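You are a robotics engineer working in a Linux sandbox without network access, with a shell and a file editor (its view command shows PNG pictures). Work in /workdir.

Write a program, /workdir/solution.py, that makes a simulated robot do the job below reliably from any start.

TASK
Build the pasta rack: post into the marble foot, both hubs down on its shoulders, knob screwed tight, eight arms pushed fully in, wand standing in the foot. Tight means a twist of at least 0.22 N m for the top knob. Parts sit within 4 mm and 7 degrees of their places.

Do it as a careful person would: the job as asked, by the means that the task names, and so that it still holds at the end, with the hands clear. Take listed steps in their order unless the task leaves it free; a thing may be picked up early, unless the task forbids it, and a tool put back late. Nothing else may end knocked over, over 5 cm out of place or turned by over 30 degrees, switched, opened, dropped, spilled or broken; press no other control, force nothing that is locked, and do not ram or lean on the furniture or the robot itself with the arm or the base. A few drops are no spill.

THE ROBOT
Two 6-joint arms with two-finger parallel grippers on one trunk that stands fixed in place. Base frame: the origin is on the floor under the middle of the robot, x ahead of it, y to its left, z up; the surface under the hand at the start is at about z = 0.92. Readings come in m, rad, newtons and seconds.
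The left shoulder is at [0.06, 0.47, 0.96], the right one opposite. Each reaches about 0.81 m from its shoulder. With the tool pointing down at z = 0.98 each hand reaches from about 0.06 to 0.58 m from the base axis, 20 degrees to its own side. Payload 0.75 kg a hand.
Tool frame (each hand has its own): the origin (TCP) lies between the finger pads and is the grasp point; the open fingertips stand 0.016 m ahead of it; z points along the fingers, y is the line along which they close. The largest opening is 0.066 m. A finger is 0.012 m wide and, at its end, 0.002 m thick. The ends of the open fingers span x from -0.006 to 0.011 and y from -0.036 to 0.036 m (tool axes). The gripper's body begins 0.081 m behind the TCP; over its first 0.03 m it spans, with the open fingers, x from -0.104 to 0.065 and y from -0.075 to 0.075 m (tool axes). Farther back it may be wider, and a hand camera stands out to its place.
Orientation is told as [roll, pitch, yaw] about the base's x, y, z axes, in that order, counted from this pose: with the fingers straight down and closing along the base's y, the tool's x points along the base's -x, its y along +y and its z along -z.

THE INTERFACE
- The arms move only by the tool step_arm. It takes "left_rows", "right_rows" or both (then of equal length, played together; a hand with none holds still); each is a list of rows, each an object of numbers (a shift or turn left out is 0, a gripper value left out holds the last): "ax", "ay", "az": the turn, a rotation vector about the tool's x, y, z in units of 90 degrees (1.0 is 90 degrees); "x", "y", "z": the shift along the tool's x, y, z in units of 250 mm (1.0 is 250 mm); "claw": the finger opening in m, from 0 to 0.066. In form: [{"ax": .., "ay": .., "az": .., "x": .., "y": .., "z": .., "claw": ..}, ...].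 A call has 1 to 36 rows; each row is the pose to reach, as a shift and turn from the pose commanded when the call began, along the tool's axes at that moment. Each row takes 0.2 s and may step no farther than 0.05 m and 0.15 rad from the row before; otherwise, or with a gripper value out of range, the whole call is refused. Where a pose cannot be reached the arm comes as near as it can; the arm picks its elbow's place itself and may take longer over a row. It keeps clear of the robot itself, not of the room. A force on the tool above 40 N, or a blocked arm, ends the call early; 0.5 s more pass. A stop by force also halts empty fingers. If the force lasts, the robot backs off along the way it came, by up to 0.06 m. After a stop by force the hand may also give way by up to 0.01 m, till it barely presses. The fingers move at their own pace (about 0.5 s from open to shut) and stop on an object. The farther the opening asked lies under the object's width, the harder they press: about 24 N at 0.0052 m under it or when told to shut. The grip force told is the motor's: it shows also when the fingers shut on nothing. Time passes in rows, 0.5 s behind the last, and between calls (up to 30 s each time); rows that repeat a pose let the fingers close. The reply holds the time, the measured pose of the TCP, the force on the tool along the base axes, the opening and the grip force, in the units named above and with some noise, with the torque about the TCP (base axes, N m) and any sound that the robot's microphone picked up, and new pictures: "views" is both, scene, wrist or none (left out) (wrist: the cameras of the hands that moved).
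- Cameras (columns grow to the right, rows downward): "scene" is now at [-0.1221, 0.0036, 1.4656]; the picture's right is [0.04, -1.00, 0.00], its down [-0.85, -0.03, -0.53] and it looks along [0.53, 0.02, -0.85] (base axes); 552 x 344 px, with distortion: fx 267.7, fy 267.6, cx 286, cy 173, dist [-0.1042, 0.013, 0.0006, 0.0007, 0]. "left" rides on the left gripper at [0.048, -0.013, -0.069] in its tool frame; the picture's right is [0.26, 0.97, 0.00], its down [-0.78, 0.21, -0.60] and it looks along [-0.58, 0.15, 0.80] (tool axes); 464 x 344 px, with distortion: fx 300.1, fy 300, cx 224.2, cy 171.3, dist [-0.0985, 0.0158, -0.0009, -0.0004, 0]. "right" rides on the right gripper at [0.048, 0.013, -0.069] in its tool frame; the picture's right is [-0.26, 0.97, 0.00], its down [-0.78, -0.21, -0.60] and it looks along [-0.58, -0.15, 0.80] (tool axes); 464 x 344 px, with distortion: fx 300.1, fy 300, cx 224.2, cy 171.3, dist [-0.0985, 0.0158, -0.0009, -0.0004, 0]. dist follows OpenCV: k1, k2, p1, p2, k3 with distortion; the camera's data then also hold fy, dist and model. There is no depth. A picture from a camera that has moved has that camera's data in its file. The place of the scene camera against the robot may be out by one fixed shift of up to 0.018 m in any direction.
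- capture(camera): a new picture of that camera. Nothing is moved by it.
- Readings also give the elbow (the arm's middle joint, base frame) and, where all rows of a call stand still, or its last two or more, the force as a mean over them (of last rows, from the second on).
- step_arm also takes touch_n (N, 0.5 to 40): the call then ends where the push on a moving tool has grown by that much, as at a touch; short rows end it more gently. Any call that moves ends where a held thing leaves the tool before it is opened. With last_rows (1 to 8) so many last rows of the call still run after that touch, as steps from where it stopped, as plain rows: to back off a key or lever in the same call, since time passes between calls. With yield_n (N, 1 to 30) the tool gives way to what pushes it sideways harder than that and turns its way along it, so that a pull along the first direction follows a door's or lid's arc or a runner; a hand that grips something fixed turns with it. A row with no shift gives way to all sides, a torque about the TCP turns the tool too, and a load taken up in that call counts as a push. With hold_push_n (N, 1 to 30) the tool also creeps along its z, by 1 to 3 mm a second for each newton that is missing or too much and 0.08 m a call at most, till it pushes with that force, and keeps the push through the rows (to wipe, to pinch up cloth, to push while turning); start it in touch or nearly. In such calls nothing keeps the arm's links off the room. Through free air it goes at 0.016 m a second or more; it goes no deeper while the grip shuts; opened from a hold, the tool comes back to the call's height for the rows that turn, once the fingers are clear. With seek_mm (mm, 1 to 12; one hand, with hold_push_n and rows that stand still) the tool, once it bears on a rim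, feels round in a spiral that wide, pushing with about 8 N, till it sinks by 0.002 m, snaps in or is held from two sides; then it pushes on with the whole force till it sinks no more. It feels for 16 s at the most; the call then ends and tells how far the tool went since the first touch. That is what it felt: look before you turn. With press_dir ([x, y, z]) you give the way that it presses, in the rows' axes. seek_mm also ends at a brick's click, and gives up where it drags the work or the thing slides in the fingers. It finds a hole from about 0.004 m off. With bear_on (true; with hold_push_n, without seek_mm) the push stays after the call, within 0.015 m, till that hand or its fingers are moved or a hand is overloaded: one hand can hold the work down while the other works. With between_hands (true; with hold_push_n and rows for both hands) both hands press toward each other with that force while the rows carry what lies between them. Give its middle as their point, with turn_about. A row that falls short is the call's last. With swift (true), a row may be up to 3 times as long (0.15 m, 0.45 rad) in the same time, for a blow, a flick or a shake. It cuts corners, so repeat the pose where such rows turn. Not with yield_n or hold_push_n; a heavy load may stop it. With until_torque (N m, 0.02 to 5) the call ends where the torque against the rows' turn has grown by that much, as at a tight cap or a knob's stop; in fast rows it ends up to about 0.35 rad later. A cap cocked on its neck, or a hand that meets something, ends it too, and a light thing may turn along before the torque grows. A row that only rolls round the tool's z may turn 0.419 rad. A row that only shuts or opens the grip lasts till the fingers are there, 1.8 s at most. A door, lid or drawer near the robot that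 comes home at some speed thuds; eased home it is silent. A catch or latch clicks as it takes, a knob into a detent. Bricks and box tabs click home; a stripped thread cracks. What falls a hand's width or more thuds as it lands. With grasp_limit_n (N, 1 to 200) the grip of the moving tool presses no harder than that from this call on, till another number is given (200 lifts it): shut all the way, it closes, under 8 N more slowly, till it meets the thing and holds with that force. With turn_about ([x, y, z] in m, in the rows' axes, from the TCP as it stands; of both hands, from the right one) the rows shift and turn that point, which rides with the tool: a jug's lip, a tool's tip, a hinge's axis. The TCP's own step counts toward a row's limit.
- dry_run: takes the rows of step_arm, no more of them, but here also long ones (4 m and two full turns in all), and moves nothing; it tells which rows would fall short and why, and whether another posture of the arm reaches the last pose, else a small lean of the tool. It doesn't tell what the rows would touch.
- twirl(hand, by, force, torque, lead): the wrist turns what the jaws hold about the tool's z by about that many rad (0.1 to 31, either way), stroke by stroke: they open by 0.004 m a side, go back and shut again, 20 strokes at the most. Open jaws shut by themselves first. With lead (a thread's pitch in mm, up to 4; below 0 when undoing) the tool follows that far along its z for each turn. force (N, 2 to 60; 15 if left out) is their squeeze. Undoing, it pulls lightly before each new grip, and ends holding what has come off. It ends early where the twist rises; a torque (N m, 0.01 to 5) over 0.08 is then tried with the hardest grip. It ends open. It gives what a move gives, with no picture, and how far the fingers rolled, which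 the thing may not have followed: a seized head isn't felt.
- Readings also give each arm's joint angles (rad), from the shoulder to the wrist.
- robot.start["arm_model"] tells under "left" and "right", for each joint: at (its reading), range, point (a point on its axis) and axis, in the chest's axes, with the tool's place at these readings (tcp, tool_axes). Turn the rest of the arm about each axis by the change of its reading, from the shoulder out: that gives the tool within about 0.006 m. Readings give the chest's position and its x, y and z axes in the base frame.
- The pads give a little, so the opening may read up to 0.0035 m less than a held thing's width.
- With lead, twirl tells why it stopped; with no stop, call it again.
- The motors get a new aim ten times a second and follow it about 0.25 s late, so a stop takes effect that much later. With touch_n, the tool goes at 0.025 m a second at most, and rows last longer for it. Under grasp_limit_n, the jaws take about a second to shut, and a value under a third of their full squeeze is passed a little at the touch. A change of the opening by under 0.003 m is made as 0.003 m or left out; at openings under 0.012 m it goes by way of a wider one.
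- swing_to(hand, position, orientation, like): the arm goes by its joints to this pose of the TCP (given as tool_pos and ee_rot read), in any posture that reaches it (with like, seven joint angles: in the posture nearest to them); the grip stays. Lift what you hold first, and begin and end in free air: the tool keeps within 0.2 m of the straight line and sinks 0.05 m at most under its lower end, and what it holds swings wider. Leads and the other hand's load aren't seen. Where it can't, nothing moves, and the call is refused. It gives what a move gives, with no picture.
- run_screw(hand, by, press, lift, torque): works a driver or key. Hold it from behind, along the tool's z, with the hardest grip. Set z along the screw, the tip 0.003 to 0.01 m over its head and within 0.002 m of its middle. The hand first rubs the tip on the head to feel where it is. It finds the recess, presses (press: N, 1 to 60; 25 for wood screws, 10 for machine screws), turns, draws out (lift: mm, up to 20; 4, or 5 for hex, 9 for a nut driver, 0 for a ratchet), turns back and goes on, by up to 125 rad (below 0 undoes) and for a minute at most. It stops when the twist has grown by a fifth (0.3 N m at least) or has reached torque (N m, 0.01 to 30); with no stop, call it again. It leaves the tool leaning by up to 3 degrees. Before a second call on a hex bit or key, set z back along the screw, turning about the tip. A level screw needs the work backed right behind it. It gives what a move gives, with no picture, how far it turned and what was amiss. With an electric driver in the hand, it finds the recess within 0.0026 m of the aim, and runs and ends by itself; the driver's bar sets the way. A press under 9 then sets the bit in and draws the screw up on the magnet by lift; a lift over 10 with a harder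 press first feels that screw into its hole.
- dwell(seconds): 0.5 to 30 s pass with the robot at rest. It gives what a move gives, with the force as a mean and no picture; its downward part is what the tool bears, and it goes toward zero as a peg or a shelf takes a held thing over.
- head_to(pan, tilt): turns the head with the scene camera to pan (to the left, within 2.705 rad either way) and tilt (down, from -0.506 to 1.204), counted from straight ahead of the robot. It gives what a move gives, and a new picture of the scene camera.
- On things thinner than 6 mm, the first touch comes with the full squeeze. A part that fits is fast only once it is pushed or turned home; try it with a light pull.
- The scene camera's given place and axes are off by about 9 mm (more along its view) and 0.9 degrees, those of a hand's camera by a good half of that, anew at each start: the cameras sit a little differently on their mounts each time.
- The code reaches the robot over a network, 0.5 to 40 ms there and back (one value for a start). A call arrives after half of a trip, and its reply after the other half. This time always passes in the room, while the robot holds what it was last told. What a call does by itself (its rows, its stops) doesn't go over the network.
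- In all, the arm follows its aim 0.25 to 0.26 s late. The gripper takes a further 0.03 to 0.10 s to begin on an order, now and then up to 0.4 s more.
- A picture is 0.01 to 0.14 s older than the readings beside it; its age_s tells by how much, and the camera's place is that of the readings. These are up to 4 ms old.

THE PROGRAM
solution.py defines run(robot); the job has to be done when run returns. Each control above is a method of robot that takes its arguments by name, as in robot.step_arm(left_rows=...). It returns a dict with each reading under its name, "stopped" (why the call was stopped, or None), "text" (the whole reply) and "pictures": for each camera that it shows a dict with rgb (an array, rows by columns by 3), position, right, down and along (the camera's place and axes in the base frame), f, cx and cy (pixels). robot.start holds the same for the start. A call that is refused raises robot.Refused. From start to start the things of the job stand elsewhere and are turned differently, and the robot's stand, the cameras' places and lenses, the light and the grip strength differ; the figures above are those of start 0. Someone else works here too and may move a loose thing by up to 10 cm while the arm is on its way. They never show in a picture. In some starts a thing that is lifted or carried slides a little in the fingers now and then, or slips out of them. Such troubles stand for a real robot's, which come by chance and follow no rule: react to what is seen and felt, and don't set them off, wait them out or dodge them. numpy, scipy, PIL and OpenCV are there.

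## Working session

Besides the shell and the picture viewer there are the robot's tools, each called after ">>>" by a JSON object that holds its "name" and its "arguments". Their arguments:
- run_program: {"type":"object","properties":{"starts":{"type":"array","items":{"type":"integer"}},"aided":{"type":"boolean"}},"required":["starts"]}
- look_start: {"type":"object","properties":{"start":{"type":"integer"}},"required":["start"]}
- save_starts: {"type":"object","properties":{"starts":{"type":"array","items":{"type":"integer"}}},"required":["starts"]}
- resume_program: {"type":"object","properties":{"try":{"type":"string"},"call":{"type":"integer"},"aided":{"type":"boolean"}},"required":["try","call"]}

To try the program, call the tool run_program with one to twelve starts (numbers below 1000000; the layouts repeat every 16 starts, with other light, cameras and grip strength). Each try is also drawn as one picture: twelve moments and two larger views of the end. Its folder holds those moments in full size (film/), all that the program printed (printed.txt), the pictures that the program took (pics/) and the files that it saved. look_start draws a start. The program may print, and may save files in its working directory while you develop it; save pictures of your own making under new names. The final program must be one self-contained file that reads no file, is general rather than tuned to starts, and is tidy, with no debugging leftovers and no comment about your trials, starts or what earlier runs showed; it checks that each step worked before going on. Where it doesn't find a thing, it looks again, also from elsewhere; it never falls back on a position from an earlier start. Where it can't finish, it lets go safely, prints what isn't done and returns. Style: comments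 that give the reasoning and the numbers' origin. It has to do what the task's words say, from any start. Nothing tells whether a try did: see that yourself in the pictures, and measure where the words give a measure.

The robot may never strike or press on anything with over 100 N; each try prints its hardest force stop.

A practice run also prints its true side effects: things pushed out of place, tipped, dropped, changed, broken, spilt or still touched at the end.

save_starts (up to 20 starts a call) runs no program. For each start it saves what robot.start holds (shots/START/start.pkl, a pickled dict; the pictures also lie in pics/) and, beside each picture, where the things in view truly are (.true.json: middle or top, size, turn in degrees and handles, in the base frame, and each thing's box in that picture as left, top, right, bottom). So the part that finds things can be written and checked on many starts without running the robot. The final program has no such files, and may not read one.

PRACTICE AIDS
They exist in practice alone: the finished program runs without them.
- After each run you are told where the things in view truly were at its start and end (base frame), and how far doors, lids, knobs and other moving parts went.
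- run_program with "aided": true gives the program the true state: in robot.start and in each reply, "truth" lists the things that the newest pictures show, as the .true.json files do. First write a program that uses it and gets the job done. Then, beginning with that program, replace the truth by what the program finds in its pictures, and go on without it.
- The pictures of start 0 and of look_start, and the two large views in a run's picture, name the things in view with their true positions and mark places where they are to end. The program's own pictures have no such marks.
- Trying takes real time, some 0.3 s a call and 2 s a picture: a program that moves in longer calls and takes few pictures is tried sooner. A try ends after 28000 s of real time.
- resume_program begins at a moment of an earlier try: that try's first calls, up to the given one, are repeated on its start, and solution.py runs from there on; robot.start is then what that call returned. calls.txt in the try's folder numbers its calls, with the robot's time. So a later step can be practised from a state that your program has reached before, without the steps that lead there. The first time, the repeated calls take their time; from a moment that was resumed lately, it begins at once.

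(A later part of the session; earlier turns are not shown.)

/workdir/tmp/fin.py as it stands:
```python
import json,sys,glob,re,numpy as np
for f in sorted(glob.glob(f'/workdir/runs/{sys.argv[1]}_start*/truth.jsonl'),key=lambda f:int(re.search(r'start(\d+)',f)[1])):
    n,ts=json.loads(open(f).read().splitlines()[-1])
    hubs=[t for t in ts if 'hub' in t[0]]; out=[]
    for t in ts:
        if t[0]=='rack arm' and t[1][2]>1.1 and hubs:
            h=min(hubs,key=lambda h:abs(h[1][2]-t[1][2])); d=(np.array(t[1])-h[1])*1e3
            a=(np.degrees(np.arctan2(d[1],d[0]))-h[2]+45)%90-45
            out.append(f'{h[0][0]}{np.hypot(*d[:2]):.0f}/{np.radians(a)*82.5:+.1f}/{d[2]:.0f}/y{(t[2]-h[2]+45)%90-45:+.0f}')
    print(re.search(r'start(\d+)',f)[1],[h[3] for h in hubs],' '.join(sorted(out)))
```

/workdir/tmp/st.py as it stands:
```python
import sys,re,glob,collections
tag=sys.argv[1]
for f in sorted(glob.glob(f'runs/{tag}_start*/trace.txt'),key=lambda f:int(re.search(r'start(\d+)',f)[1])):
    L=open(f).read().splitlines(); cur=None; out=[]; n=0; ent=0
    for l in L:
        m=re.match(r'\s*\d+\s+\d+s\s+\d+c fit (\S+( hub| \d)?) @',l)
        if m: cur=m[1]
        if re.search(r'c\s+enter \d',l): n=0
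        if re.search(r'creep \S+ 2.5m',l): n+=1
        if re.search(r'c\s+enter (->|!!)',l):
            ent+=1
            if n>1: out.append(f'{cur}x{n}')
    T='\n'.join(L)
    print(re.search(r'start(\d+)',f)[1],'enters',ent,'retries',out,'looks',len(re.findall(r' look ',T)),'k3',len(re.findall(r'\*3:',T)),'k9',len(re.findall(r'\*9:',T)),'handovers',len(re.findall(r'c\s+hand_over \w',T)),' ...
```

>>> {"name": "run_program", "arguments": {"starts": [2,9,10,12,13,14,15,16,33,35,37,39], "aided": true}}

```text
start 2: the program ran to its end; ended at 3450 s after 1691 calls; force stops 0; side effects: none; picture: runs/023_start2/film.png
truly, at the start (base frame, m): marble foot middle [0.43, -0.031, 0.937], turned -97.0 degrees; rack post middle [0.34, 0.305, 0.933], turned 91.0 degrees; pale hub middle [0.533, 0.289, 0.935], turned 118.0 degrees; dark hub middle [0.452, 0.123, 0.935], turned -26.0 degrees; rack arm middle [0.44, -0.158, 0.941], turned 5.0 degrees; rack arm middle [0.443, -0.191, 0.941], turned 5.0 degrees; rack arm middle [0.445, -0.224, 0.941], turned 5.0 degrees; rack arm middle [0.448, -0.257, 0.941], turned 5.0 degrees; rack arm middle [0.451, -0.29, 0.941], turned 5.0 degrees; rack arm middle [0.454, -0.323, 0.941], turned 5.0 degrees; rack arm middle [0.456, -0.355, 0.941], turned 5.0 degrees; rack arm middle [0.459, -0.388, 0.941], turned 5.0 degrees; red wand middle [0.454, -0.422, 0.941], turned -85.0 degrees; top knob middle [0.4, 0.45, 0.939], turned -165.0 degrees; notched rest middle [0.451, -0.291, 0.93], turned -85.0 degrees; water jug middle [0.67, -0.32, 1.0], turned -90.0 degrees
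truly, at the end (base frame, m): marble foot middle [0.43, -0.031, 0.937], turned -97.0 degrees; rack post middle [0.43, -0.031, 1.091], turned 172.0 degrees; pale hub middle [0.43, -0.031, 1.162], turned -97.0 degrees; dark hub middle [0.43, -0.031, 1.227], turned -143.0 degrees; rack arm middle [0.496, 0.018, 1.224], turned -144.0 degrees; rack arm middle [0.441, 0.051, 1.159], turned 82.0 degrees; rack arm middle [0.512, -0.043, 1.159], turned 171.0 degrees; rack arm middle [0.379, 0.034, 1.224], turned -52.0 degrees; rack arm middle [0.48, -0.096, 1.224], turned -52.0 degrees; rack arm middle [0.348, -0.019, 1.159], turned 172.0 degrees; rack arm middle [0.42, -0.113, 1.159], turned 84.0 degrees; rack arm middle [0.364, -0.082, 1.223], turned 38.0 degrees; red wand middle [0.372, -0.077, 1.008], turned 113.0 degrees; top knob middle [0.43, -0.031, 1.261], turned 53.0 degrees; notched rest middle [0.451, -0.289, 0.93], turned -85.0 degrees; teapot lid middle [0.206, -0.83, 1.049], turned -180.0 degrees
truly, parts that move: kitchen scale tare button slides from 0 (shut) to 2 (open) mm: -0 at the start, -0 to -0 on the way, -0 at the end; peninsula top drawer slides from 0 (shut) to 395 (open) mm: 0 at the start, 0 to 0 on the way, 0 at the end
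Setback: the foot is not where it was.
The knob held against 0.37 N m.
Setback: the rod 7 is not where it was.
Setback: no free way for the right arm.
Setback: the rod 1 has come out a little.
Setback: the rod 8 is not where it was.
Setback: the rod 8 is not where it was.
Setback: the rod 3 has come out a little.
Setback: the rod 5 has come out a little.
Setback: no free way for the right arm.
Setback: no free way for the right arm.
Setback: the rod 3 has come out a little.
Not done: the rod 3.
calls 1691 pictures 380 sim 3450s cpu 403s wall 4421s

start 9: the program ran to its end; ended at 3190 s after 1729 calls; force stops 0; side effects: none; picture: runs/023_start9/film.png
truly, at the start (base frame, m): marble foot middle [0.415, -0.002, 0.937], turned -157.0 degrees; rack post middle [0.296, 0.293, 0.933], turned 94.0 degrees; pale hub middle [0.471, 0.302, 0.935], turned 33.0 degrees; dark hub middle [0.39, 0.179, 0.935], turned 103.0 degrees; rack arm middle [0.363, -0.167, 0.941], turned -3.0 degrees; rack arm middle [0.361, -0.2, 0.941], turned -3.0 degrees; rack arm middle [0.359, -0.233, 0.941], turned -3.0 degrees; rack arm middle [0.358, -0.266, 0.941], turned -3.0 degrees; rack arm middle [0.356, -0.299, 0.941], turned -3.0 degrees; rack arm middle [0.354, -0.332, 0.941], turned -3.0 degrees; rack arm middle [0.352, -0.364, 0.941], turned -3.0 degrees; rack arm middle [0.35, -0.397, 0.941], turned -3.0 degrees; red wand middle [0.341, -0.43, 0.941], turned -93.0 degrees; top knob middle [0.401, 0.41, 0.939], turned 114.0 degrees; notched rest middle [0.356, -0.3, 0.93], turned -93.0 degrees; water jug middle [0.62, -0.32, 1.0], turned -90.0 degrees
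truly, at the end (base frame, m): marble foot middle [0.415, -0.002, 0.937], turned -157.0 degrees; rack post middle [0.415, -0.002, 1.091], turned 113.0 degrees; pale hub middle [0.415, -0.002, 1.162], turned -159.0 degrees; dark hub middle [0.415, -0.003, 1.227], turned 158.0 degrees; rack arm middle [0.445, 0.075, 1.223], turned 68.0 degrees; rack arm middle [0.491, -0.034, 1.224], turned -23.0 degrees; rack arm middle [0.383, 0.075, 1.159], turned 112.0 degrees; rack arm middle [0.447, -0.079, 1.159], turned -67.0 degrees; rack arm middle [0.338, 0.029, 1.224], turned -22.0 degrees; rack arm middle [0.338, -0.033, 1.159], turned -159.0 degrees; rack arm middle [0.383, -0.079, 1.224], turned 67.0 degrees; red wand middle [0.347, 0.026, 1.008], turned -104.0 degrees; top knob middle [0.415, -0.002, 1.261], turned -31.0 degrees; notched rest middle [0.356, -0.3, 0.93], turned -93.0 degrees; teapot lid middle [0.156, -0.83, 1.049], turned 180.0 degrees; tumbler middle [0.58, -0.46, 0.968], turned 176.0 degrees
truly, parts that move: kitchen scale tare button slides from 0 (shut) to 2 (open) mm: -0 at the start, -0 to -0 on the way, -0 at the end; peninsula top drawer slides from 0 (shut) to 395 (open) mm: 0 at the start, 0 to 0 on the way, 0 at the end; soda maker gas button slides from 0 (shut) to 7 (open) mm: -0 at the start, -0 to -0 on the way, -0 at the end
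Setback: the dark hub is not where it was.
The knob held against 0.40 N m.
Setback: the wand does not go in.
Setback: the rod 5 is not where it was.
Setback: the rod 5 is not where it was.
Setback: the rod 2 has come out a little.
Setback: the rod 4 has come out a little.
Setback: the rod 4 has come out a little.
Setback: the rod 2 has come out a little.
calls 1729 pictures 330 sim 3190s cpu 324s wall 4385s

start 10: the program ran to its end; ended at 3132 s after 1658 calls; force stops 0; side effects: none; picture: runs/023_start10/film.png
truly, at the start (base frame, m): marble foot middle [0.434, -0.027, 0.937], turned 2.0 degrees; rack post middle [0.312, 0.305, 0.933], turned 96.0 degrees; pale hub middle [0.44, 0.281, 0.935], turned 150.0 degrees; dark hub middle [0.422, 0.17, 0.935], turned 117.0 degrees; rack arm middle [0.439, -0.198, 0.941], turned -13.0 degrees; rack arm middle [0.432, -0.23, 0.941], turned -13.0 degrees; rack arm middle [0.424, -0.262, 0.941], turned -13.0 degrees; rack arm middle [0.417, -0.294, 0.941], turned -13.0 degrees; rack arm middle [0.409, -0.326, 0.941], turned -13.0 degrees; rack arm middle [0.402, -0.358, 0.941], turned -13.0 degrees; rack arm middle [0.394, -0.391, 0.941], turned -13.0 degrees; rack arm middle [0.387, -0.423, 0.941], turned -13.0 degrees; red wand middle [0.372, -0.453, 0.941], turned -103.0 degrees; top knob middle [0.496, 0.42, 0.939], turned 4.0 degrees; notched rest middle [0.409, -0.327, 0.93], turned -103.0 degrees; water jug middle [0.62, -0.32, 1.0], turned -90.0 degrees
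truly, at the end (base frame, m): marble foot middle [0.434, -0.027, 0.937], turned 2.0 degrees; rack post middle [0.434, -0.027, 1.091], turned 92.0 degrees; pale hub middle [0.434, -0.026, 1.162], turned 1.0 degrees; dark hub middle [0.434, -0.027, 1.227], turned 138.0 degrees; rack arm middle [0.489, 0.035, 1.224], turned -132.0 degrees; rack arm middle [0.516, -0.022, 1.159], turned 4.0 degrees; rack arm middle [0.432, 0.056, 1.159], turned 91.0 degrees; rack arm middle [0.495, -0.083, 1.224], turned -42.0 degrees; rack arm middle [0.373, 0.029, 1.225], turned -43.0 degrees; rack arm middle [0.436, -0.109, 1.16], turned 92.0 degrees; rack arm middle [0.35, -0.029, 1.159], turned -178.0 degrees; rack arm middle [0.378, -0.087, 1.224], turned 47.0 degrees; red wand middle [0.488, -0.076, 1.008], turned -81.0 degrees; top knob middle [0.434, -0.027, 1.261], turned -101.0 degrees; notched rest middle [0.409, -0.325, 0.93], turned -103.0 degrees; tumbler middle [0.58, -0.46, 0.968], turned 176.0 degrees
truly, parts that move: kitchen scale tare button slides from 0 (shut) to 2 (open) mm: -0 at the start, -0 to -0 on the way, -0 at the end; peninsula top drawer slides from 0 (shut) to 395 (open) mm: 0 at the start, 0 to 0 on the way, 0 at the end
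Setback: the dark hub is not where it was.
The knob held against 0.36 N m.
Setback: the rod 5 is not where it was.
Setback: the rod 5 is not where it was.
Setback: the rod 7 is not where it was.
Setback: the rod 1 has come out a little.
calls 1658 pictures 299 sim 3132s cpu 278s wall 4062s

start 12: the program ran to its end; ended at 2563 s after 1417 calls; force stops 1, the hardest at 47 N; side effects: none; picture: runs/023_start12/film.png
truly, at the start (base frame, m): marble foot middle [0.463, -0.024, 0.937], turned 82.0 degrees; rack post middle [0.364, 0.266, 0.933], turned 83.0 degrees; pale hub middle [0.527, 0.441, 0.935], turned 54.0 degrees; dark hub middle [0.458, 0.307, 0.935], turned 95.0 degrees; rack arm middle [0.421, -0.219, 0.941], turned 2.0 degrees; rack arm middle [0.422, -0.252, 0.941], turned 2.0 degrees; rack arm middle [0.424, -0.285, 0.941], turned 2.0 degrees; rack arm middle [0.425, -0.318, 0.941], turned 2.0 degrees; rack arm middle [0.426, -0.351, 0.941], turned 2.0 degrees; rack arm middle [0.428, -0.384, 0.941], turned 2.0 degrees; rack arm middle [0.429, -0.417, 0.941], turned 2.0 degrees; rack arm middle [0.431, -0.45, 0.941], turned 2.0 degrees; red wand middle [0.424, -0.483, 0.941], turned -88.0 degrees; top knob middle [0.45, 0.133, 0.939], turned 82.0 degrees; notched rest middle [0.426, -0.352, 0.93], turned -88.0 degrees; orange half middle [0.65, -0.16, 0.951], turned -168.0 degrees
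truly, at the end (base frame, m): marble foot middle [0.463, -0.024, 0.937], turned 82.0 degrees; rack post middle [0.463, -0.023, 1.091], turned 82.0 degrees; pale hub middle [0.462, -0.023, 1.162], turned -97.0 degrees; dark hub middle [0.463, -0.023, 1.227], turned -143.0 degrees; rack arm middle [0.529, 0.027, 1.223], turned -142.0 degrees; rack arm middle [0.472, 0.059, 1.159], turned -97.0 degrees; rack arm middle [0.413, 0.043, 1.224], turned 127.0 degrees; rack arm middle [0.512, -0.09, 1.224], turned -53.0 degrees; rack arm middle [0.38, -0.014, 1.158], turned -7.0 degrees; rack arm middle [0.455, -0.106, 1.159], turned 85.0 degrees; rack arm middle [0.396, -0.072, 1.225], turned 36.0 degrees; red wand middle [0.522, 0.021, 1.008], turned -25.0 degrees; top knob middle [0.463, -0.023, 1.261], turned 57.0 degrees; notched rest middle [0.426, -0.351, 0.93], turned -88.0 degrees; teapot lid middle [0.206, -0.88, 1.049], turned 180.0 degrees; tumbler middle [0.63, -0.51, 0.968], turned 176.0 degrees
truly, parts that move: kitchen scale tare button slides from 0 (shut) to 2 (open) mm: -0 at the start, -0 to -0 on the way, -0 at the end; peninsula top drawer slides from 0 (shut) to 395 (open) mm: 0 at the start, 0 to 0 on the way, 0 at the end
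Setback: the left arm was stopped: stopped in row 7 (left hand): the force on the tool passed its limit at 47 
Setback: the post has been moved.
Setback: the right arm was stopped: out of reach.
The knob held against 0.56 N m.
Setback: the right arm was stopped: out of reach.
Setback: no free way for the right arm.
calls 1417 pictures 241 sim 2563s cpu 230s wall 3415s

start 13: the program ran to its end; ended at 2915 s after 1630 calls; force stops 1, the hardest at 44 N; side effects: none; picture: runs/023_start13/film.png
truly, at the start (base frame, m): marble foot middle [0.374, -0.008, 0.937], turned 50.0 degrees; rack post middle [0.31, 0.296, 0.933], turned 91.0 degrees; pale hub middle [0.472, 0.341, 0.935], turned -56.0 degrees; dark hub middle [0.472, 0.198, 0.935], turned 172.0 degrees; rack arm middle [0.337, -0.189, 0.941], turned 2.0 degrees; rack arm middle [0.338, -0.222, 0.941], turned 2.0 degrees; rack arm middle [0.339, -0.254, 0.941], turned 2.0 degrees; rack arm middle [0.34, -0.287, 0.941], turned 2.0 degrees; rack arm middle [0.341, -0.32, 0.941], turned 2.0 degrees; rack arm middle [0.342, -0.353, 0.941], turned 2.0 degrees; rack arm middle [0.343, -0.386, 0.941], turned 2.0 degrees; rack arm middle [0.345, -0.419, 0.941], turned 2.0 degrees; red wand middle [0.338, -0.453, 0.941], turned -88.0 degrees; top knob middle [0.619, 0.459, 0.939], turned -32.0 degrees; notched rest middle [0.341, -0.322, 0.93], turned -88.0 degrees; water jug middle [0.62, -0.32, 1.0], turned -90.0 degrees
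truly, at the end (base frame, m): marble foot middle [0.374, -0.008, 0.937], turned 50.0 degrees; rack post middle [0.374, -0.008, 1.091], turned 139.0 degrees; pale hub middle [0.374, -0.008, 1.162], turned -131.0 degrees; dark hub middle [0.374, -0.008, 1.227], turned 3.0 degrees; rack arm middle [0.428, 0.055, 1.159], turned -131.0 degrees; rack arm middle [0.369, 0.075, 1.223], turned 93.0 degrees; rack arm middle [0.435, -0.063, 1.159], turned -42.0 degrees; rack arm middle [0.312, 0.047, 1.159], turned 138.0 degrees; rack arm middle [0.378, -0.091, 1.224], turned 93.0 degrees; rack arm middle [0.291, -0.013, 1.224], turned 3.0 degrees; rack arm middle [0.319, -0.071, 1.159], turned -131.0 degrees; top knob middle [0.374, -0.008, 1.261], turned -160.0 degrees; notched rest middle [0.341, -0.319, 0.93], turned -88.0 degrees; teapot lid middle [0.156, -0.83, 1.049], turned -180.0 degrees; tumbler middle [0.58, -0.46, 0.968], turned 176.0 degrees; teapot middle [0.16, -0.83, 0.979], turned 180.0 degrees
truly, parts that move: kitchen scale tare button slides from 0 (shut) to 2 (open) mm: -0 at the start, -0 to -0 on the way, -0 at the end; peninsula top drawer slides from 0 (shut) to 395 (open) mm: 0 at the start, 0 to 0 on the way, 0 at the end
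Setback: the pale hub is not where it was.
Setback: the left arm was stopped: stopped in row 7 (left hand): the force on the tool passed its limit at 44 
Setback: the left arm was stopped: stopped in row 1 (left hand): the held thing left the tool; the commanded p
Setback: the fingers shut to 27 mm, not on the knob.
The knob held against 0.61 N m.
Setback: the rod 1 is not where it was.
Setback: the rod 5 is not where it was.
calls 1630 pictures 256 sim 2915s cpu 245s wall 3918s

start 14: the program ran to its end; ended at 2341 s after 1264 calls; force stops 0; side effects: none; picture: runs/023_start14/film.png
truly, at the start (base frame, m): marble foot middle [0.409, -0.043, 0.937], turned -93.0 degrees; rack post middle [0.361, 0.233, 0.933], turned 98.0 degrees; pale hub middle [0.471, 0.086, 0.935], turned 93.0 degrees; dark hub middle [0.496, 0.426, 0.935], turned -22.0 degrees; rack arm middle [0.397, -0.217, 0.941], turned -6.0 degrees; rack arm middle [0.394, -0.25, 0.941], turned -6.0 degrees; rack arm middle [0.39, -0.283, 0.941], turned -6.0 degrees; rack arm middle [0.387, -0.316, 0.941], turned -6.0 degrees; rack arm middle [0.384, -0.349, 0.941], turned -6.0 degrees; rack arm middle [0.381, -0.382, 0.941], turned -6.0 degrees; rack arm middle [0.378, -0.414, 0.941], turned -6.0 degrees; rack arm middle [0.375, -0.447, 0.941], turned -6.0 degrees; red wand middle [0.364, -0.479, 0.941], turned -96.0 degrees; top knob middle [0.548, 0.174, 0.939], turned -87.0 degrees; notched rest middle [0.384, -0.35, 0.93], turned -96.0 degrees; kitchen scale tare button middle [0.624, 0.225, 0.939], slid to -0.0 (shut 0.0, open 0.002)
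truly, at the end (base frame, m): marble foot middle [0.409, -0.043, 0.937], turned -93.0 degrees; rack post middle [0.409, -0.042, 1.091], turned 87.0 degrees; pale hub middle [0.409, -0.043, 1.162], turned 86.0 degrees; dark hub middle [0.41, -0.042, 1.227], turned -138.0 degrees; rack arm middle [0.472, 0.012, 1.224], turned -139.0 degrees; rack arm middle [0.414, 0.04, 1.159], turned 87.0 degrees; rack arm middle [0.492, -0.049, 1.158], turned 175.0 degrees; rack arm middle [0.354, 0.019, 1.225], turned -48.0 degrees; rack arm middle [0.464, -0.105, 1.224], turned -49.0 degrees; rack arm middle [0.327, -0.038, 1.158], turned -3.0 degrees; rack arm middle [0.406, -0.125, 1.159], turned -92.0 degrees; rack arm middle [0.347, -0.099, 1.223], turned 42.0 degrees; red wand middle [0.354, -0.091, 1.008], turned -64.0 degrees; top knob middle [0.409, -0.042, 1.261], turned -150.0 degrees; notched rest middle [0.384, -0.349, 0.93], turned -96.0 degrees; teapot lid middle [0.206, -0.88, 1.049], turned 180.0 degrees
truly, parts that move: kitchen scale tare button slides from 0 (shut) to 2 (open) mm: -0 at the start, -0 to -0 on the way, -0 at the end; peninsula top drawer slides from 0 (shut) to 395 (open) mm: 0 at the start, 0 to 0 on the way, 0 at the end
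The knob held against 0.39 N m.
Setback: the rod 3 has come out a little.
calls 1264 pictures 235 sim 2341s cpu 205s wall 3178s

start 15: the program ran to its end; ended at 2924 s after 1530 calls; force stops 0; side effects: none; picture: runs/023_start15/film.png
truly, at the start (base frame, m): marble foot middle [0.406, -0.002, 0.937], turned -101.0 degrees; rack post middle [0.34, 0.273, 0.933], turned 92.0 degrees; pale hub middle [0.488, 0.448, 0.935], turned -124.0 degrees; dark hub middle [0.419, 0.209, 0.935], turned 146.0 degrees; rack arm middle [0.436, -0.193, 0.941], turned -5.0 degrees; rack arm middle [0.433, -0.226, 0.941], turned -5.0 degrees; rack arm middle [0.431, -0.259, 0.941], turned -5.0 degrees; rack arm middle [0.428, -0.292, 0.941], turned -5.0 degrees; rack arm middle [0.425, -0.325, 0.941], turned -5.0 degrees; rack arm middle [0.422, -0.358, 0.941], turned -5.0 degrees; rack arm middle [0.42, -0.391, 0.941], turned -5.0 degrees; rack arm middle [0.417, -0.423, 0.941], turned -5.0 degrees; red wand middle [0.407, -0.456, 0.941], turned -95.0 degrees; top knob middle [0.284, 0.3, 0.939], turned 5.0 degrees; notched rest middle [0.425, -0.326, 0.93], turned -95.0 degrees; water jug middle [0.62, -0.32, 1.0], turned -90.0 degrees
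truly, at the end (base frame, m): marble foot middle [0.406, -0.002, 0.937], turned -101.0 degrees; rack post middle [0.406, -0.002, 1.091], turned 169.0 degrees; pale hub middle [0.406, -0.002, 1.162], turned -10.0 degrees; dark hub middle [0.406, -0.002, 1.227], turned 33.0 degrees; rack arm middle [0.475, 0.044, 1.224], turned -147.0 degrees; rack arm middle [0.422, 0.079, 1.159], turned -101.0 degrees; rack arm middle [0.486, -0.02, 1.159], turned 167.0 degrees; rack arm middle [0.36, 0.067, 1.224], turned 124.0 degrees; rack arm middle [0.451, -0.071, 1.224], turned -56.0 degrees; rack arm middle [0.324, 0.012, 1.159], turned -9.0 degrees; rack arm middle [0.389, -0.083, 1.159], turned 78.0 degrees; rack arm middle [0.337, -0.048, 1.224], turned 34.0 degrees; red wand middle [0.345, -0.043, 1.008], turned -50.0 degrees; top knob middle [0.406, -0.002, 1.261], turned -58.0 degrees; notched rest middle [0.425, -0.323, 0.93], turned -95.0 degrees; tumbler middle [0.58, -0.46, 0.968], turned 176.0 degrees
truly, parts that move: kitchen scale tare button slides from 0 (shut) to 2 (open) mm: -0 at the start, -0 to -0 on the way, -0 at the end; peninsula top drawer slides from 0 (shut) to 395 (open) mm: 0 at the start, 0 to 0 on the way, 0 at the end
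The knob held against 0.37 N m.
Setback: the rod 3 has come out a little.
Setback: the rod 8 is not where it was.
Setback: the rod 7 has come out a little.
calls 1530 pictures 283 sim 2924s cpu 275s wall 3917s

start 16: the program ran to its end; ended at 2824 s after 1529 calls; force stops 0; side effects: none; picture: runs/023_start16/film.png
truly, at the start (base frame, m): marble foot middle [0.381, 0.0, 0.937], turned 16.0 degrees; rack post middle [0.311, 0.324, 0.933], turned 93.0 degrees; pale hub middle [0.433, 0.272, 0.935], turned 66.0 degrees; dark hub middle [0.415, 0.155, 0.935], turned -67.0 degrees; rack arm middle [0.354, -0.142, 0.941], turned 12.0 degrees; rack arm middle [0.36, -0.175, 0.941], turned 12.0 degrees; rack arm middle [0.367, -0.207, 0.941], turned 12.0 degrees; rack arm middle [0.373, -0.239, 0.941], turned 12.0 degrees; rack arm middle [0.38, -0.272, 0.941], turned 12.0 degrees; rack arm middle [0.387, -0.304, 0.941], turned 12.0 degrees; rack arm middle [0.393, -0.336, 0.941], turned 12.0 degrees; rack arm middle [0.4, -0.369, 0.941], turned 12.0 degrees; red wand middle [0.399, -0.402, 0.941], turned -78.0 degrees; top knob middle [0.378, 0.397, 0.939], turned 126.0 degrees; notched rest middle [0.38, -0.273, 0.93], turned -78.0 degrees; water jug middle [0.62, -0.32, 1.0], turned -90.0 degrees
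truly, at the end (base frame, m): marble foot middle [0.381, 0.0, 0.937], turned 16.0 degrees; rack post middle [0.381, 0.0, 1.091], turned 106.0 degrees; pale hub middle [0.381, 0.0, 1.162], turned 15.0 degrees; dark hub middle [0.381, 0.0, 1.227], turned 151.0 degrees; rack arm middle [0.422, 0.073, 1.224], turned 61.0 degrees; rack arm middle [0.461, 0.021, 1.159], turned -165.0 degrees; rack arm middle [0.36, 0.08, 1.159], turned -75.0 degrees; rack arm middle [0.454, -0.04, 1.224], turned -29.0 degrees; rack arm middle [0.309, 0.041, 1.224], turned -30.0 degrees; rack arm middle [0.401, -0.08, 1.158], turned 104.0 degrees; rack arm middle [0.302, -0.022, 1.159], turned -164.0 degrees; rack arm middle [0.341, -0.072, 1.224], turned 61.0 degrees; red wand middle [0.445, -0.036, 1.008], turned -40.0 degrees; top knob middle [0.381, 0.0, 1.261], turned -8.0 degrees; notched rest middle [0.379, -0.27, 0.93], turned -78.0 degrees; tumbler middle [0.58, -0.46, 0.968], turned 176.0 degrees
truly, parts that move: kitchen scale tare button slides from 0 (shut) to 2 (open) mm: -0 at the start, -0 to -0 on the way, -0 at the end; peninsula top drawer slides from 0 (shut) to 395 (open) mm: 0 at the start, 0 to 0 on the way, 0 at the end
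The knob held against 0.36 N m.
Setback: the rod 6 stops 5 mm short.
Setback: the rod 1 is not where it was.
Setback: the rod 2 has come out a little.
Setback: the rod 1 has come out a little.
Setback: the rod 1 has come out a little.
Setback: the rod 1 is not where it was.
Setback: the rod 6 has come out a little.
Setback: the rod 6 has come out a little.
calls 1529 pictures 303 sim 2824s cpu 283s wall 3912s

start 33: the program ran to its end; ended at 2180 s after 1233 calls; force stops 0; side effects: pr wand is still touched; picture: runs/023_start33/film.png
truly, at the start (base frame, m): marble foot middle [0.426, -0.01, 0.937], turned 66.0 degrees; rack post middle [0.329, 0.286, 0.933], turned 88.0 degrees; pale hub middle [0.415, 0.229, 0.935], turned 22.0 degrees; dark hub middle [0.429, 0.347, 0.935], turned 53.0 degrees; rack arm middle [0.386, -0.184, 0.941], turned -2.0 degrees; rack arm middle [0.384, -0.217, 0.941], turned -2.0 degrees; rack arm middle [0.383, -0.25, 0.941], turned -2.0 degrees; rack arm middle [0.382, -0.283, 0.941], turned -2.0 degrees; rack arm middle [0.381, -0.316, 0.941], turned -2.0 degrees; rack arm middle [0.379, -0.349, 0.941], turned -2.0 degrees; rack arm middle [0.378, -0.382, 0.941], turned -2.0 degrees; rack arm middle [0.377, -0.415, 0.941], turned -2.0 degrees; red wand middle [0.368, -0.447, 0.941], turned -92.0 degrees; top knob middle [0.487, 0.132, 0.939], turned -75.0 degrees; notched rest middle [0.381, -0.317, 0.93], turned -92.0 degrees; water jug middle [0.62, -0.32, 1.0], turned -90.0 degrees
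truly, at the end (base frame, m): marble foot middle [0.426, -0.01, 0.937], turned 66.0 degrees; rack post middle [0.426, -0.01, 1.091], turned 156.0 degrees; pale hub middle [0.426, -0.01, 1.162], turned 157.0 degrees; dark hub middle [0.426, -0.009, 1.227], turned 111.0 degrees; rack arm middle [0.462, 0.065, 1.158], turned -116.0 degrees; rack arm middle [0.503, 0.019, 1.224], turned 20.0 degrees; rack arm middle [0.394, 0.067, 1.224], turned 113.0 degrees; rack arm middle [0.502, -0.043, 1.159], turned -23.0 degrees; rack arm middle [0.349, 0.021, 1.159], turned -21.0 degrees; rack arm middle [0.458, -0.086, 1.223], turned 114.0 degrees; rack arm middle [0.349, -0.04, 1.224], turned -159.0 degrees; rack arm middle [0.395, -0.087, 1.158], turned 69.0 degrees; red wand middle [0.26, 0.496, 1.17], turned 101.0 degrees; top knob middle [0.426, -0.01, 1.261], turned -130.0 degrees; notched rest middle [0.381, -0.315, 0.93], turned -92.0 degrees; tumbler middle [0.58, -0.46, 0.968], turned 176.0 degrees
truly, parts that move: kitchen scale tare button slides from 0 (shut) to 2 (open) mm: -0 at the start, -0 to -0 on the way, -0 at the end; peninsula top drawer slides from 0 (shut) to 395 (open) mm: 0 at the start, 0 to 0 on the way, 0 at the end
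The knob held against 0.42 N m.
Setback: the rod 1 is not where it was.
Setback: the wand stops 8 mm short.
Setback: no place to put the wand down.
Setback: no place to put the wand down.
Setback: no place to put the wand down.
Setback: no place to put the wand down.
Setback: no place to put the wand down.
Setback: no place to put the wand down.
Setback: no place to put the wand down.
Setback: no place to put the wand down.
Setback: no place to put the wand down.
Setback: no place to put the wand down.
Not done: the wand.
calls 1233 pictures 211 sim 2180s cpu 182s wall 3189s

start 35: the program ran to its end; ended at 2155 s after 1168 calls; force stops 0; side effects: none; picture: runs/023_start35/film.png
truly, at the start (base frame, m): marble foot middle [0.398, -0.012, 0.937], turned 94.0 degrees; rack post middle [0.297, 0.311, 0.933], turned 93.0 degrees; pale hub middle [0.384, 0.219, 0.935], turned -87.0 degrees; dark hub middle [0.488, 0.145, 0.935], turned -85.0 degrees; rack arm middle [0.327, -0.145, 0.941], turned 14.0 degrees; rack arm middle [0.335, -0.177, 0.941], turned 14.0 degrees; rack arm middle [0.343, -0.209, 0.941], turned 14.0 degrees; rack arm middle [0.351, -0.241, 0.941], turned 14.0 degrees; rack arm middle [0.359, -0.273, 0.941], turned 14.0 degrees; rack arm middle [0.366, -0.305, 0.941], turned 14.0 degrees; rack arm middle [0.374, -0.337, 0.941], turned 14.0 degrees; rack arm middle [0.382, -0.369, 0.941], turned 14.0 degrees; red wand middle [0.383, -0.403, 0.941], turned -76.0 degrees; top knob middle [0.407, 0.318, 0.939], turned -77.0 degrees; notched rest middle [0.359, -0.274, 0.93], turned -76.0 degrees; water jug middle [0.62, -0.32, 1.0], turned -90.0 degrees
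truly, at the end (base frame, m): marble foot middle [0.398, -0.012, 0.937], turned 94.0 degrees; rack post middle [0.398, -0.012, 1.091], turned 94.0 degrees; pale hub middle [0.398, -0.012, 1.162], turned 96.0 degrees; dark hub middle [0.398, -0.012, 1.227], turned -42.0 degrees; rack arm middle [0.454, 0.049, 1.223], turned 47.0 degrees; rack arm middle [0.387, 0.07, 1.159], turned -82.0 degrees; rack arm middle [0.46, -0.068, 1.224], turned -42.0 degrees; rack arm middle [0.338, 0.044, 1.224], turned -43.0 degrees; rack arm middle [0.407, -0.095, 1.158], turned 96.0 degrees; rack arm middle [0.316, -0.018, 1.158], turned -177.0 degrees; rack arm middle [0.377, -0.132, 0.939], turned 19.0 degrees; red wand middle [0.383, -0.403, 0.941], turned -76.0 degrees; top knob middle [0.398, -0.012, 1.261], turned 171.0 degrees; notched rest middle [0.359, -0.273, 0.93], turned -76.0 degrees; orange half middle [0.6, -0.11, 0.951], turned -168.0 degrees; strawberry middle [0.58, -0.03, 0.949], turned -178.0 degrees
truly, parts that move: peninsula top drawer slides from 0 (shut) to 395 (open) mm: 0 at the start, 0 to 0 on the way, 0 at the end; kitchen scale tare button slides from 0 (shut) to 2 (open) mm: -0 at the start, -0 to -0 on the way, -0 at the end
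Setback: the dark hub is not where it was.
The knob held against 0.58 N m.
Setback: the rod 6 is not where it was.
Setback: the rod 8 is not where it was.
Setback: the rod 8 is not where it was.
Setback: the rod 8 is not where it was.
Setback: the rod 8 is not where it was.
Setback: the rod 8 is not where it was.
Setback: the right arm was stopped: stopped in row 16 (right hand): the held thing left the tool; the commande
Setback: the right arm was stopped: stopped in row 27 (right hand): the held thing left the tool; the commande
Setback: neither hand can take the rod 8.
Setback: neither hand can take the rod 8.
Setback: neither hand can take the rod 8.
Setback: the left arm was stopped: out of reach.
Not done: the rod 8.
Not done: the wand.
calls 1168 pictures 186 sim 2155s cpu 171s wall 3046s

start 37: the program ran to its end; ended at 2294 s after 1261 calls; force stops 0; side effects: none; picture: runs/023_start37/film.png
truly, at the start (base frame, m): marble foot middle [0.403, 0.007, 0.937], turned -155.0 degrees; rack post middle [0.289, 0.315, 0.933], turned 88.0 degrees; pale hub middle [0.473, 0.335, 0.935], turned 13.0 degrees; dark hub middle [0.383, 0.193, 0.935], turned 69.0 degrees; rack arm middle [0.419, -0.201, 0.941], turned -5.0 degrees; rack arm middle [0.416, -0.234, 0.941], turned -5.0 degrees; rack arm middle [0.413, -0.267, 0.941], turned -5.0 degrees; rack arm middle [0.41, -0.3, 0.941], turned -5.0 degrees; rack arm middle [0.407, -0.333, 0.941], turned -5.0 degrees; rack arm middle [0.404, -0.366, 0.941], turned -5.0 degrees; rack arm middle [0.402, -0.398, 0.941], turned -5.0 degrees; rack arm middle [0.399, -0.431, 0.941], turned -5.0 degrees; red wand middle [0.388, -0.463, 0.941], turned -95.0 degrees; top knob middle [0.476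, 0.436, 0.939], turned -114.0 degrees; notched rest middle [0.407, -0.334, 0.93], turned -95.0 degrees; water jug middle [0.62, -0.32, 1.0], turned -90.0 degrees
truly, at the end (base frame, m): marble foot middle [0.403, 0.007, 0.937], turned -155.0 degrees; rack post middle [0.403, 0.007, 1.091], turned 114.0 degrees; pale hub middle [0.403, 0.008, 1.162], turned 25.0 degrees; dark hub middle [0.403, 0.007, 1.227], turned -111.0 degrees; rack arm middle [0.478, 0.042, 1.159], turned -156.0 degrees; rack arm middle [0.433, 0.085, 1.224], turned -111.0 degrees; rack arm middle [0.481, -0.02, 1.224], turned -19.0 degrees; rack arm middle [0.367, 0.082, 1.159], turned 115.0 degrees; rack arm middle [0.436, -0.068, 1.159], turned 114.0 degrees; rack arm middle [0.326, 0.038, 1.224], turned -22.0 degrees; rack arm middle [0.373, -0.07, 1.224], turned 69.0 degrees; rack arm middle [0.328, -0.027, 1.159], turned -156.0 degrees; red wand middle [0.335, 0.033, 1.008], turned -101.0 degrees; top knob middle [0.403, 0.007, 1.261], turned 139.0 degrees; notched rest middle [0.408, -0.332, 0.93], turned -95.0 degrees; tumbler middle [0.58, -0.46, 0.968], turned 176.0 degrees
truly, parts that move: kitchen scale tare button slides from 0 (shut) to 2 (open) mm: -0 at the start, -0 to -0 on the way, -0 at the end; nutcracker lever turns from -4 (shut) to 100 (open) degrees: 100 at the start, 100 to 100 on the way, 100 at the end; peninsula top drawer slides from 0 (shut) to 395 (open) mm: 0 at the start, 0 to 0 on the way, 0 at the end
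The knob held against 0.34 N m.
Setback: the rod 5 is not where it was.
calls 1261 pictures 235 sim 2294s cpu 198s wall 3231s

start 39: the program ran to its end; ended at 2382 s after 1348 calls; force stops 1, the hardest at 43 N; side effects: none; picture: runs/023_start39/film.png
truly, at the start (base frame, m): marble foot middle [0.366, -0.008, 0.937], turned 102.0 degrees; rack post middle [0.297, 0.309, 0.933], turned 88.0 degrees; pale hub middle [0.387, 0.202, 0.935], turned -54.0 degrees; dark hub middle [0.491, 0.185, 0.935], turned -177.0 degrees; rack arm middle [0.386, -0.183, 0.941], turned -10.0 degrees; rack arm middle [0.381, -0.216, 0.941], turned -10.0 degrees; rack arm middle [0.375, -0.249, 0.941], turned -10.0 degrees; rack arm middle [0.37, -0.281, 0.941], turned -10.0 degrees; rack arm middle [0.364, -0.314, 0.941], turned -10.0 degrees; rack arm middle [0.359, -0.346, 0.941], turned -10.0 degrees; rack arm middle [0.353, -0.379, 0.941], turned -10.0 degrees; rack arm middle [0.348, -0.411, 0.941], turned -10.0 degrees; red wand middle [0.335, -0.442, 0.941], turned -100.0 degrees; top knob middle [0.494, 0.308, 0.939], turned -174.0 degrees; notched rest middle [0.364, -0.315, 0.93], turned -100.0 degrees; water jug middle [0.62, -0.32, 1.0], turned -90.0 degrees
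truly, at the end (base frame, m): marble foot middle [0.366, -0.008, 0.937], turned 102.0 degrees; rack post middle [0.366, -0.008, 1.091], turned 101.0 degrees; pale hub middle [0.366, -0.008, 1.162], turned -79.0 degrees; dark hub middle [0.366, -0.008, 1.227], turned 56.0 degrees; rack arm middle [0.411, 0.062, 1.224], turned 57.0 degrees; rack arm middle [0.447, 0.008, 1.159], turned -169.0 degrees; rack arm middle [0.35, 0.074, 1.159], turned -79.0 degrees; rack arm middle [0.436, -0.053, 1.223], turned -33.0 degrees; rack arm middle [0.298, 0.039, 1.224], turned -34.0 degrees; rack arm middle [0.382, -0.089, 1.159], turned 101.0 degrees; rack arm middle [0.284, -0.024, 1.158], turned -169.0 degrees; rack arm middle [0.32, -0.076, 1.224], turned -124.0 degrees; red wand middle [0.405, 0.05, 1.009], turned 64.0 degrees; top knob middle [0.366, -0.008, 1.261], turned 74.0 degrees; notched rest middle [0.364, -0.314, 0.93], turned -100.0 degrees; teapot lid middle [0.156, -0.83, 1.049], turned 180.0 degrees
truly, parts that move: kitchen scale tare button slides from 0 (shut) to 2 (open) mm: -0 at the start, -0 to -0 on the way, -0 at the end; peninsula top drawer slides from 0 (shut) to 395 (open) mm: 0 at the start, 0 to 0 on the way, 0 at the end
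Setback: the left arm was stopped: stopped in row 7 (left hand): the force on the tool passed its limit at 43 
The knob held against 0.29 N m.
Setback: no free way for the right arm.
calls 1348 pictures 212 sim 2382s cpu 189s wall 3269s
```

```bash
cd /workdir && python3 tmp/st.py 023; python3 tmp/fin.py 023; for s in 12 13 39; do echo == $s; grep -n -B8 -A4 "passed its limit" runs/023_start$s/trace.txt | cut -c1-260 | head -40; done
```

```text
2 enters 16 retries ['rod 3x2'] looks 339 k3 259 k9 15 handovers 5 takes 14 1691  3450s  403c 
9 enters 17 retries ['wandx4'] looks 288 k3 254 k9 12 handovers 4 takes 15 1729  3190s  324c 
10 enters 16 retries ['rod 8x2'] looks 247 k3 140 k9 7 handovers 5 takes 15 1658  3132s  278c 
12 enters 16 retries ['postx2'] looks 205 k3 117 k9 13 handovers 6 takes 16 1417  2563s  230c 
13 enters 16 retries ['rod 7x2'] looks 214 k3 180 k9 17 handovers 7 takes 19 1630  2915s  245c 
14 enters 16 retries [] looks 203 k3 149 k9 7 handovers 4 takes 14 1264  2341s  205c 
15 enters 16 retries [] looks 245 k3 150 k9 9 handovers 4 takes 14 1530  2924s  275c 
16 enters 17 retries [] looks 265 k3 149 k9 8 handovers 4 takes 15 1529  2824s  283c 
33 enters 17 retries ['rod 2x2', 'rod 5x2'] looks 181 k3 119 k9 13 handovers 5 takes 15 1233  2180s  182c 
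35 enters 15 retries ['rod 3x2'] looks 146 k3 76 k9 17 handovers 10 takes 15 1168  2155s  171c 
37 enters 16 retries [] looks 201 k3 119 k9 7 handovers 4 takes 14 1261  2294s  198c 
39 enters 16 retries ['postx2'] looks 179 k3 81 k9 6 handovers 5 takes 14 1348  2382s  189c 
2 [0, 0] d82/+0.8/-3/y+1 d82/-0.6/-3/y-1 d83/+1.0/-4/y+1 d83/+1.6/-3/y+1 p83/+0.1/-3/y+1 p83/-0.9/-3/y-1 p83/-1.9/-3/y-1 p83/-1.9/-3/y-2
9 [0, 180] d82/-0.3/-3/y-1 d82/-1.2/-3/y-1 d83/-0.8/-3/y+0 d84/+1.4/-4/y+0 p82/-0.5/-3/y-1 p83/+1.3/-3/y+0 p83/+2.3/-3/y+1 p83/+2.3/-3/y+2
10 [0, 0] d82/-1.5/-3/y-1 d83/+0.6/-3/y+0 d83/-0.8/-2/y-1 d83/-0.8/-3/y+0 p82/+0.6/-3/y+0 p82/+2.6/-3/y+3 p83/+0.5/-2/y+1 p84/+1.5/-3/y+1
12 [180, 180] d83/+0.2/-3/y+0 d83/+0.2/-4/y+1 d83/-1.2/-2/y-1 d83/-1.2/-3/y+0 p83/+0.1/-4/y+0 p83/+2.2/-3/y+2 p83/-0.9/-3/y-1 p83/-2.9/-3/y-3
13 [180, 180] d83/+0.6/-3/y+0 d83/-0.3/-3/y+0 d83/-0.3/-4/y+0 p82/-1.5/-3/y-1 p83/+0.6/-3/y+0 p83/-0.8/-3/y-1 p84/-0.2/-3/y+0
14 [180, 0] d82/-1.4/-3/y-1 d83/+0.8/-2/y+0 d83/-2.0/-3/y-1 d85/+0.2/-4/y+0 p82/+0.7/-4/y+1 p82/+2.7/-3/y+2 p83/+0.8/-3/y+1 p83/-0.2/-4/y-1
15 [180, 180] d82/+0.2/-3/y+1 d83/+1.0/-3/y+0 d83/+1.0/-3/y+1 d83/+1.0/-3/y+1 p82/-2.4/-3/y-2 p83/+1.9/-3/y+1 p83/-0.3/-3/y+0 p83/-1.2/-3/y-1
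16 [0, 0] d82/-0.1/-3/y+0 d83/+0.4/-3/y+0 d83/-0.9/-3/y-1 d84/-0.5/-3/y+0 p82/+0.8/-3/y+1 p82/-1.4/-4/y-1 p83/-0.4/-3/y+0 p83/-0.4/-3/y+0
33 [180, 180] d82/+2.6/-3/y+2 d82/-1.5/-3/y-1 d83/+1.3/-3/y+0 d83/+2.3/-4/y+3 p83/+1.5/-3/y+2 p83/+1.5/-4/y+2 p83/-0.7/-3/y+0 p83/-3.8/-4/y-3
35 [0, 0] d82/-1.5/-3/y-1 d83/-0.8/-4/y-1 d84/-0.1/-3/y+0 p82/-2.6/-4/y-3 p83/+0.3/-4/y+0 p83/+2.4/-3/y+2
37 [180, 0] d83/+2.7/-3/y+2 d83/-0.4/-3/y+0 d83/-1.3/-3/y-1 d84/-0.1/-3/y+0 p82/+1.4/-3/y+0 p82/-0.9/-3/y-1 p83/+0.0/-3/y-1 p83/-2.2/-3/y-1
39 [180, 180] d82/-0.1/-3/y+0 d83/+1.8/-3/y+1 d83/+1.8/-4/y+1 d83/-0.9/-3/y+0 p83/+0.3/-3/y+0 p83/+0.3/-3/y+0 p84/+0.1/-3/y+0 p84/+0.1/-4/y+0
== 12
26-  33   108s   15c        fingers:0.94/65/0 foot:0.86/109/1 | foot off [-4  0  0]
27-  35   112s   15c   look right [wand] 0 -> [wand] 
28-  35   112s   15c        fingers:0.97/65/0 wand:0.84/53/2 | wand off [-4 -3  0]
29-  37   126s   15c fit post @foot:146
30-  37   126s   15c     take post <left w26 g20 s2.3>
31-  41   132s   16c       look left [post] 9 -> [post] 
32-  41   132s   16c            fingers:0.89/64/0 post:0.65/63/43 post*3:0.66/61/2 post*9:0.82/62/5 K9(post) | post off [ -2 -32   0]
33-  46   138s   16c       REPLY clock: 137.6 | left_tool_pos: [0.3596, 0.2509, 0.9623] | left_ee_rot: [-0.049, 0.007, 1.501] | left_wrist_force: [0.2, 0.9, 2.3] | left_moment: [-0.15, -0.02, 0.03] | left_gripper_width: 0.0444 | left_finger_force: 1.1 | left_j
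34:  46   138s   16c     take !! the left arm was stopped: stopped in row 7 (left hand): the force on the tool passed its limit at 47 N (the readings are from after the stop); the commanded pose is now the measured one
35:  46   138s   16c   fetch !! the left arm was stopped: stopped in row 7 (left hand): the force on the tool passed its limit at 47 N (the readings are from after the stop); the commanded pose is now the measured one
36:  46   138s   16c fit !! the left arm was stopped: stopped in row 7 (left hand): the force on the tool passed its limit at 47 N (the readings are from after the stop); the commanded pose is now the measured one
37:  46   138s   16c PRINT Setback: the left arm was stopped: stopped in row 7 (left hand): the force on the tool passed its limit at 47 N (the readings are from after the stop); the commanded pose is now the measured one.
38-  49   141s   16c backed off left gap 8
39-  50   142s   16c fit post @foot:146
40-  50   142s   17c     take post <left w26 g20 s2.4>
41-  52   144s   19c       find scene post False -> True [0.35 0.35 0.93] z[0.13 0.99 0.  ] | post off [-3  0  0]
== 13
74- 101   235s   28c find left pale hub True -> True [0.4  0.3  0.94] z[ 0. -0.  1.] | pale hub off [-3  0  0]
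75- 101   235s   28c fit pale hub @post:79
76- 101   235s   28c     take pale hub <left w64 g1 s2.0>
77- 106   248s   28c       look left [pale hub] 9 -> [pale hub] 
78- 106   248s   28c            fingers:0.96/66/0 pale hub:0.97/37/1 | pale hub off [-3  0  0]
79- 108   250s   28c       look left [pale hub] 9 -> [pale hub] 
80- 108   250s   28c            fingers:0.94/66/0 pale hub:0.97/35/1 | pale hub off [-3  0  0]
81- 116   258s   28c       REPLY clock: 258.2 | left_tool_pos: [0.3891, 0.2908, 0.9681] | left_ee_rot: [0.049, 0.106, -2.576] | left_wrist_force: [-0.4, -0.6, 4.4] | left_moment: [0.09, 0.04, 0.07] | left_gripper_width: 0.066 | left_finger_force: 0.1 | left_jo
82: 116   258s   28c     take !! the left arm was stopped: stopped in row 7 (left hand): the force on the tool passed its limit at 44 N (the readings are from after the stop); the commanded pose is now the measured one
83: 116   258s   28c   fetch !! the left arm was stopped: stopped in row 7 (left hand): the force on the tool passed its limit at 44 N (the readings are from after the stop); the commanded pose is now the measured one
84: 116   258s   28c fit !! the left arm was stopped: stopped in row 7 (left hand): the force on the tool passed its limit at 44 N (the readings are from after the stop); the commanded pose is now the measured one
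85: 116   258s   28c PRINT Setback: the left arm was stopped: stopped in row 7 (left hand): the force on the tool passed its limit at 44 N (the readings are from after the stop); the commanded pose is now the measured one.
86- 119   262s   28c backed off left gap 1
87- 120   263s   28c fit pale hub @post:80
88- 120   263s   28c     take pale hub <left w64 g0 s2.7>
89- 124   269s   29c       look left [pale hub] 9 -> [pale hub] 
== 39
76- 109   207s   23c   sits post -> True [-0.3 -0.1  1.2 -0.   0.1 -0.2]
77- 111   210s   23c fit pale hub @post:-159
78- 111   210s   23c     take pale hub <left w64 g0 s1.8>
79- 116   220s   23c       look left [pale hub] 9 -> [pale hub] 
80- 116   220s   23c            fingers:0.97/66/0 pale hub:0.90/69/3 | pale hub off [ 3 -2  0]
81- 118   221s   24c       look left [pale hub] 9 -> [pale hub] 
82- 118   221s   24c            fingers:0.96/66/0 pale hub:0.87/72/12 pale hub*3:0.87/72/5 pale hub*9:0.87/72/5 | pale hub off [ 3 -2  0]
83- 126   230s   24c       REPLY clock: 229.7 | left_tool_pos: [0.3755, 0.1953, 0.969] | left_ee_rot: [-0.038, 0.052, 0.714] | left_wrist_force: [-2.3, 2.3, -0.3] | left_moment: [-0.1, -0.06, 0.04] | left_gripper_width: 0.0659 | left_finger_force: 0.1 | left_j
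84: 126   230s   24c     take !! the left arm was stopped: stopped in row 7 (left hand): the force on the tool passed its limit at 43 N (the readings are from after the stop); the commanded pose is now the measured one
85: 126   230s   24c   fetch !! the left arm was stopped: stopped in row 7 (left hand): the force on the tool passed its limit at 43 N (the readings are from after the stop); the commanded pose is now the measured one
86: 126   230s   24c fit !! the left arm was stopped: stopped in row 7 (left hand): the force on the tool passed its limit at 43 N (the readings are from after the stop); the commanded pose is now the measured one
87: 126   230s   24c PRINT Setback: the left arm was stopped: stopped in row 7 (left hand): the force on the tool passed its limit at 43 N (the readings are from after the stop); the commanded pose is now the measured one.
88- 129   233s   24c backed off left gap 1
89- 130   234s   24c fit pale hub @post:-163
90- 130   234s   24c     take pale hub <left w64 g0 s2.1>
91- 134   237s   25c       look left [pale hub] 9 -> [pale hub] 
```

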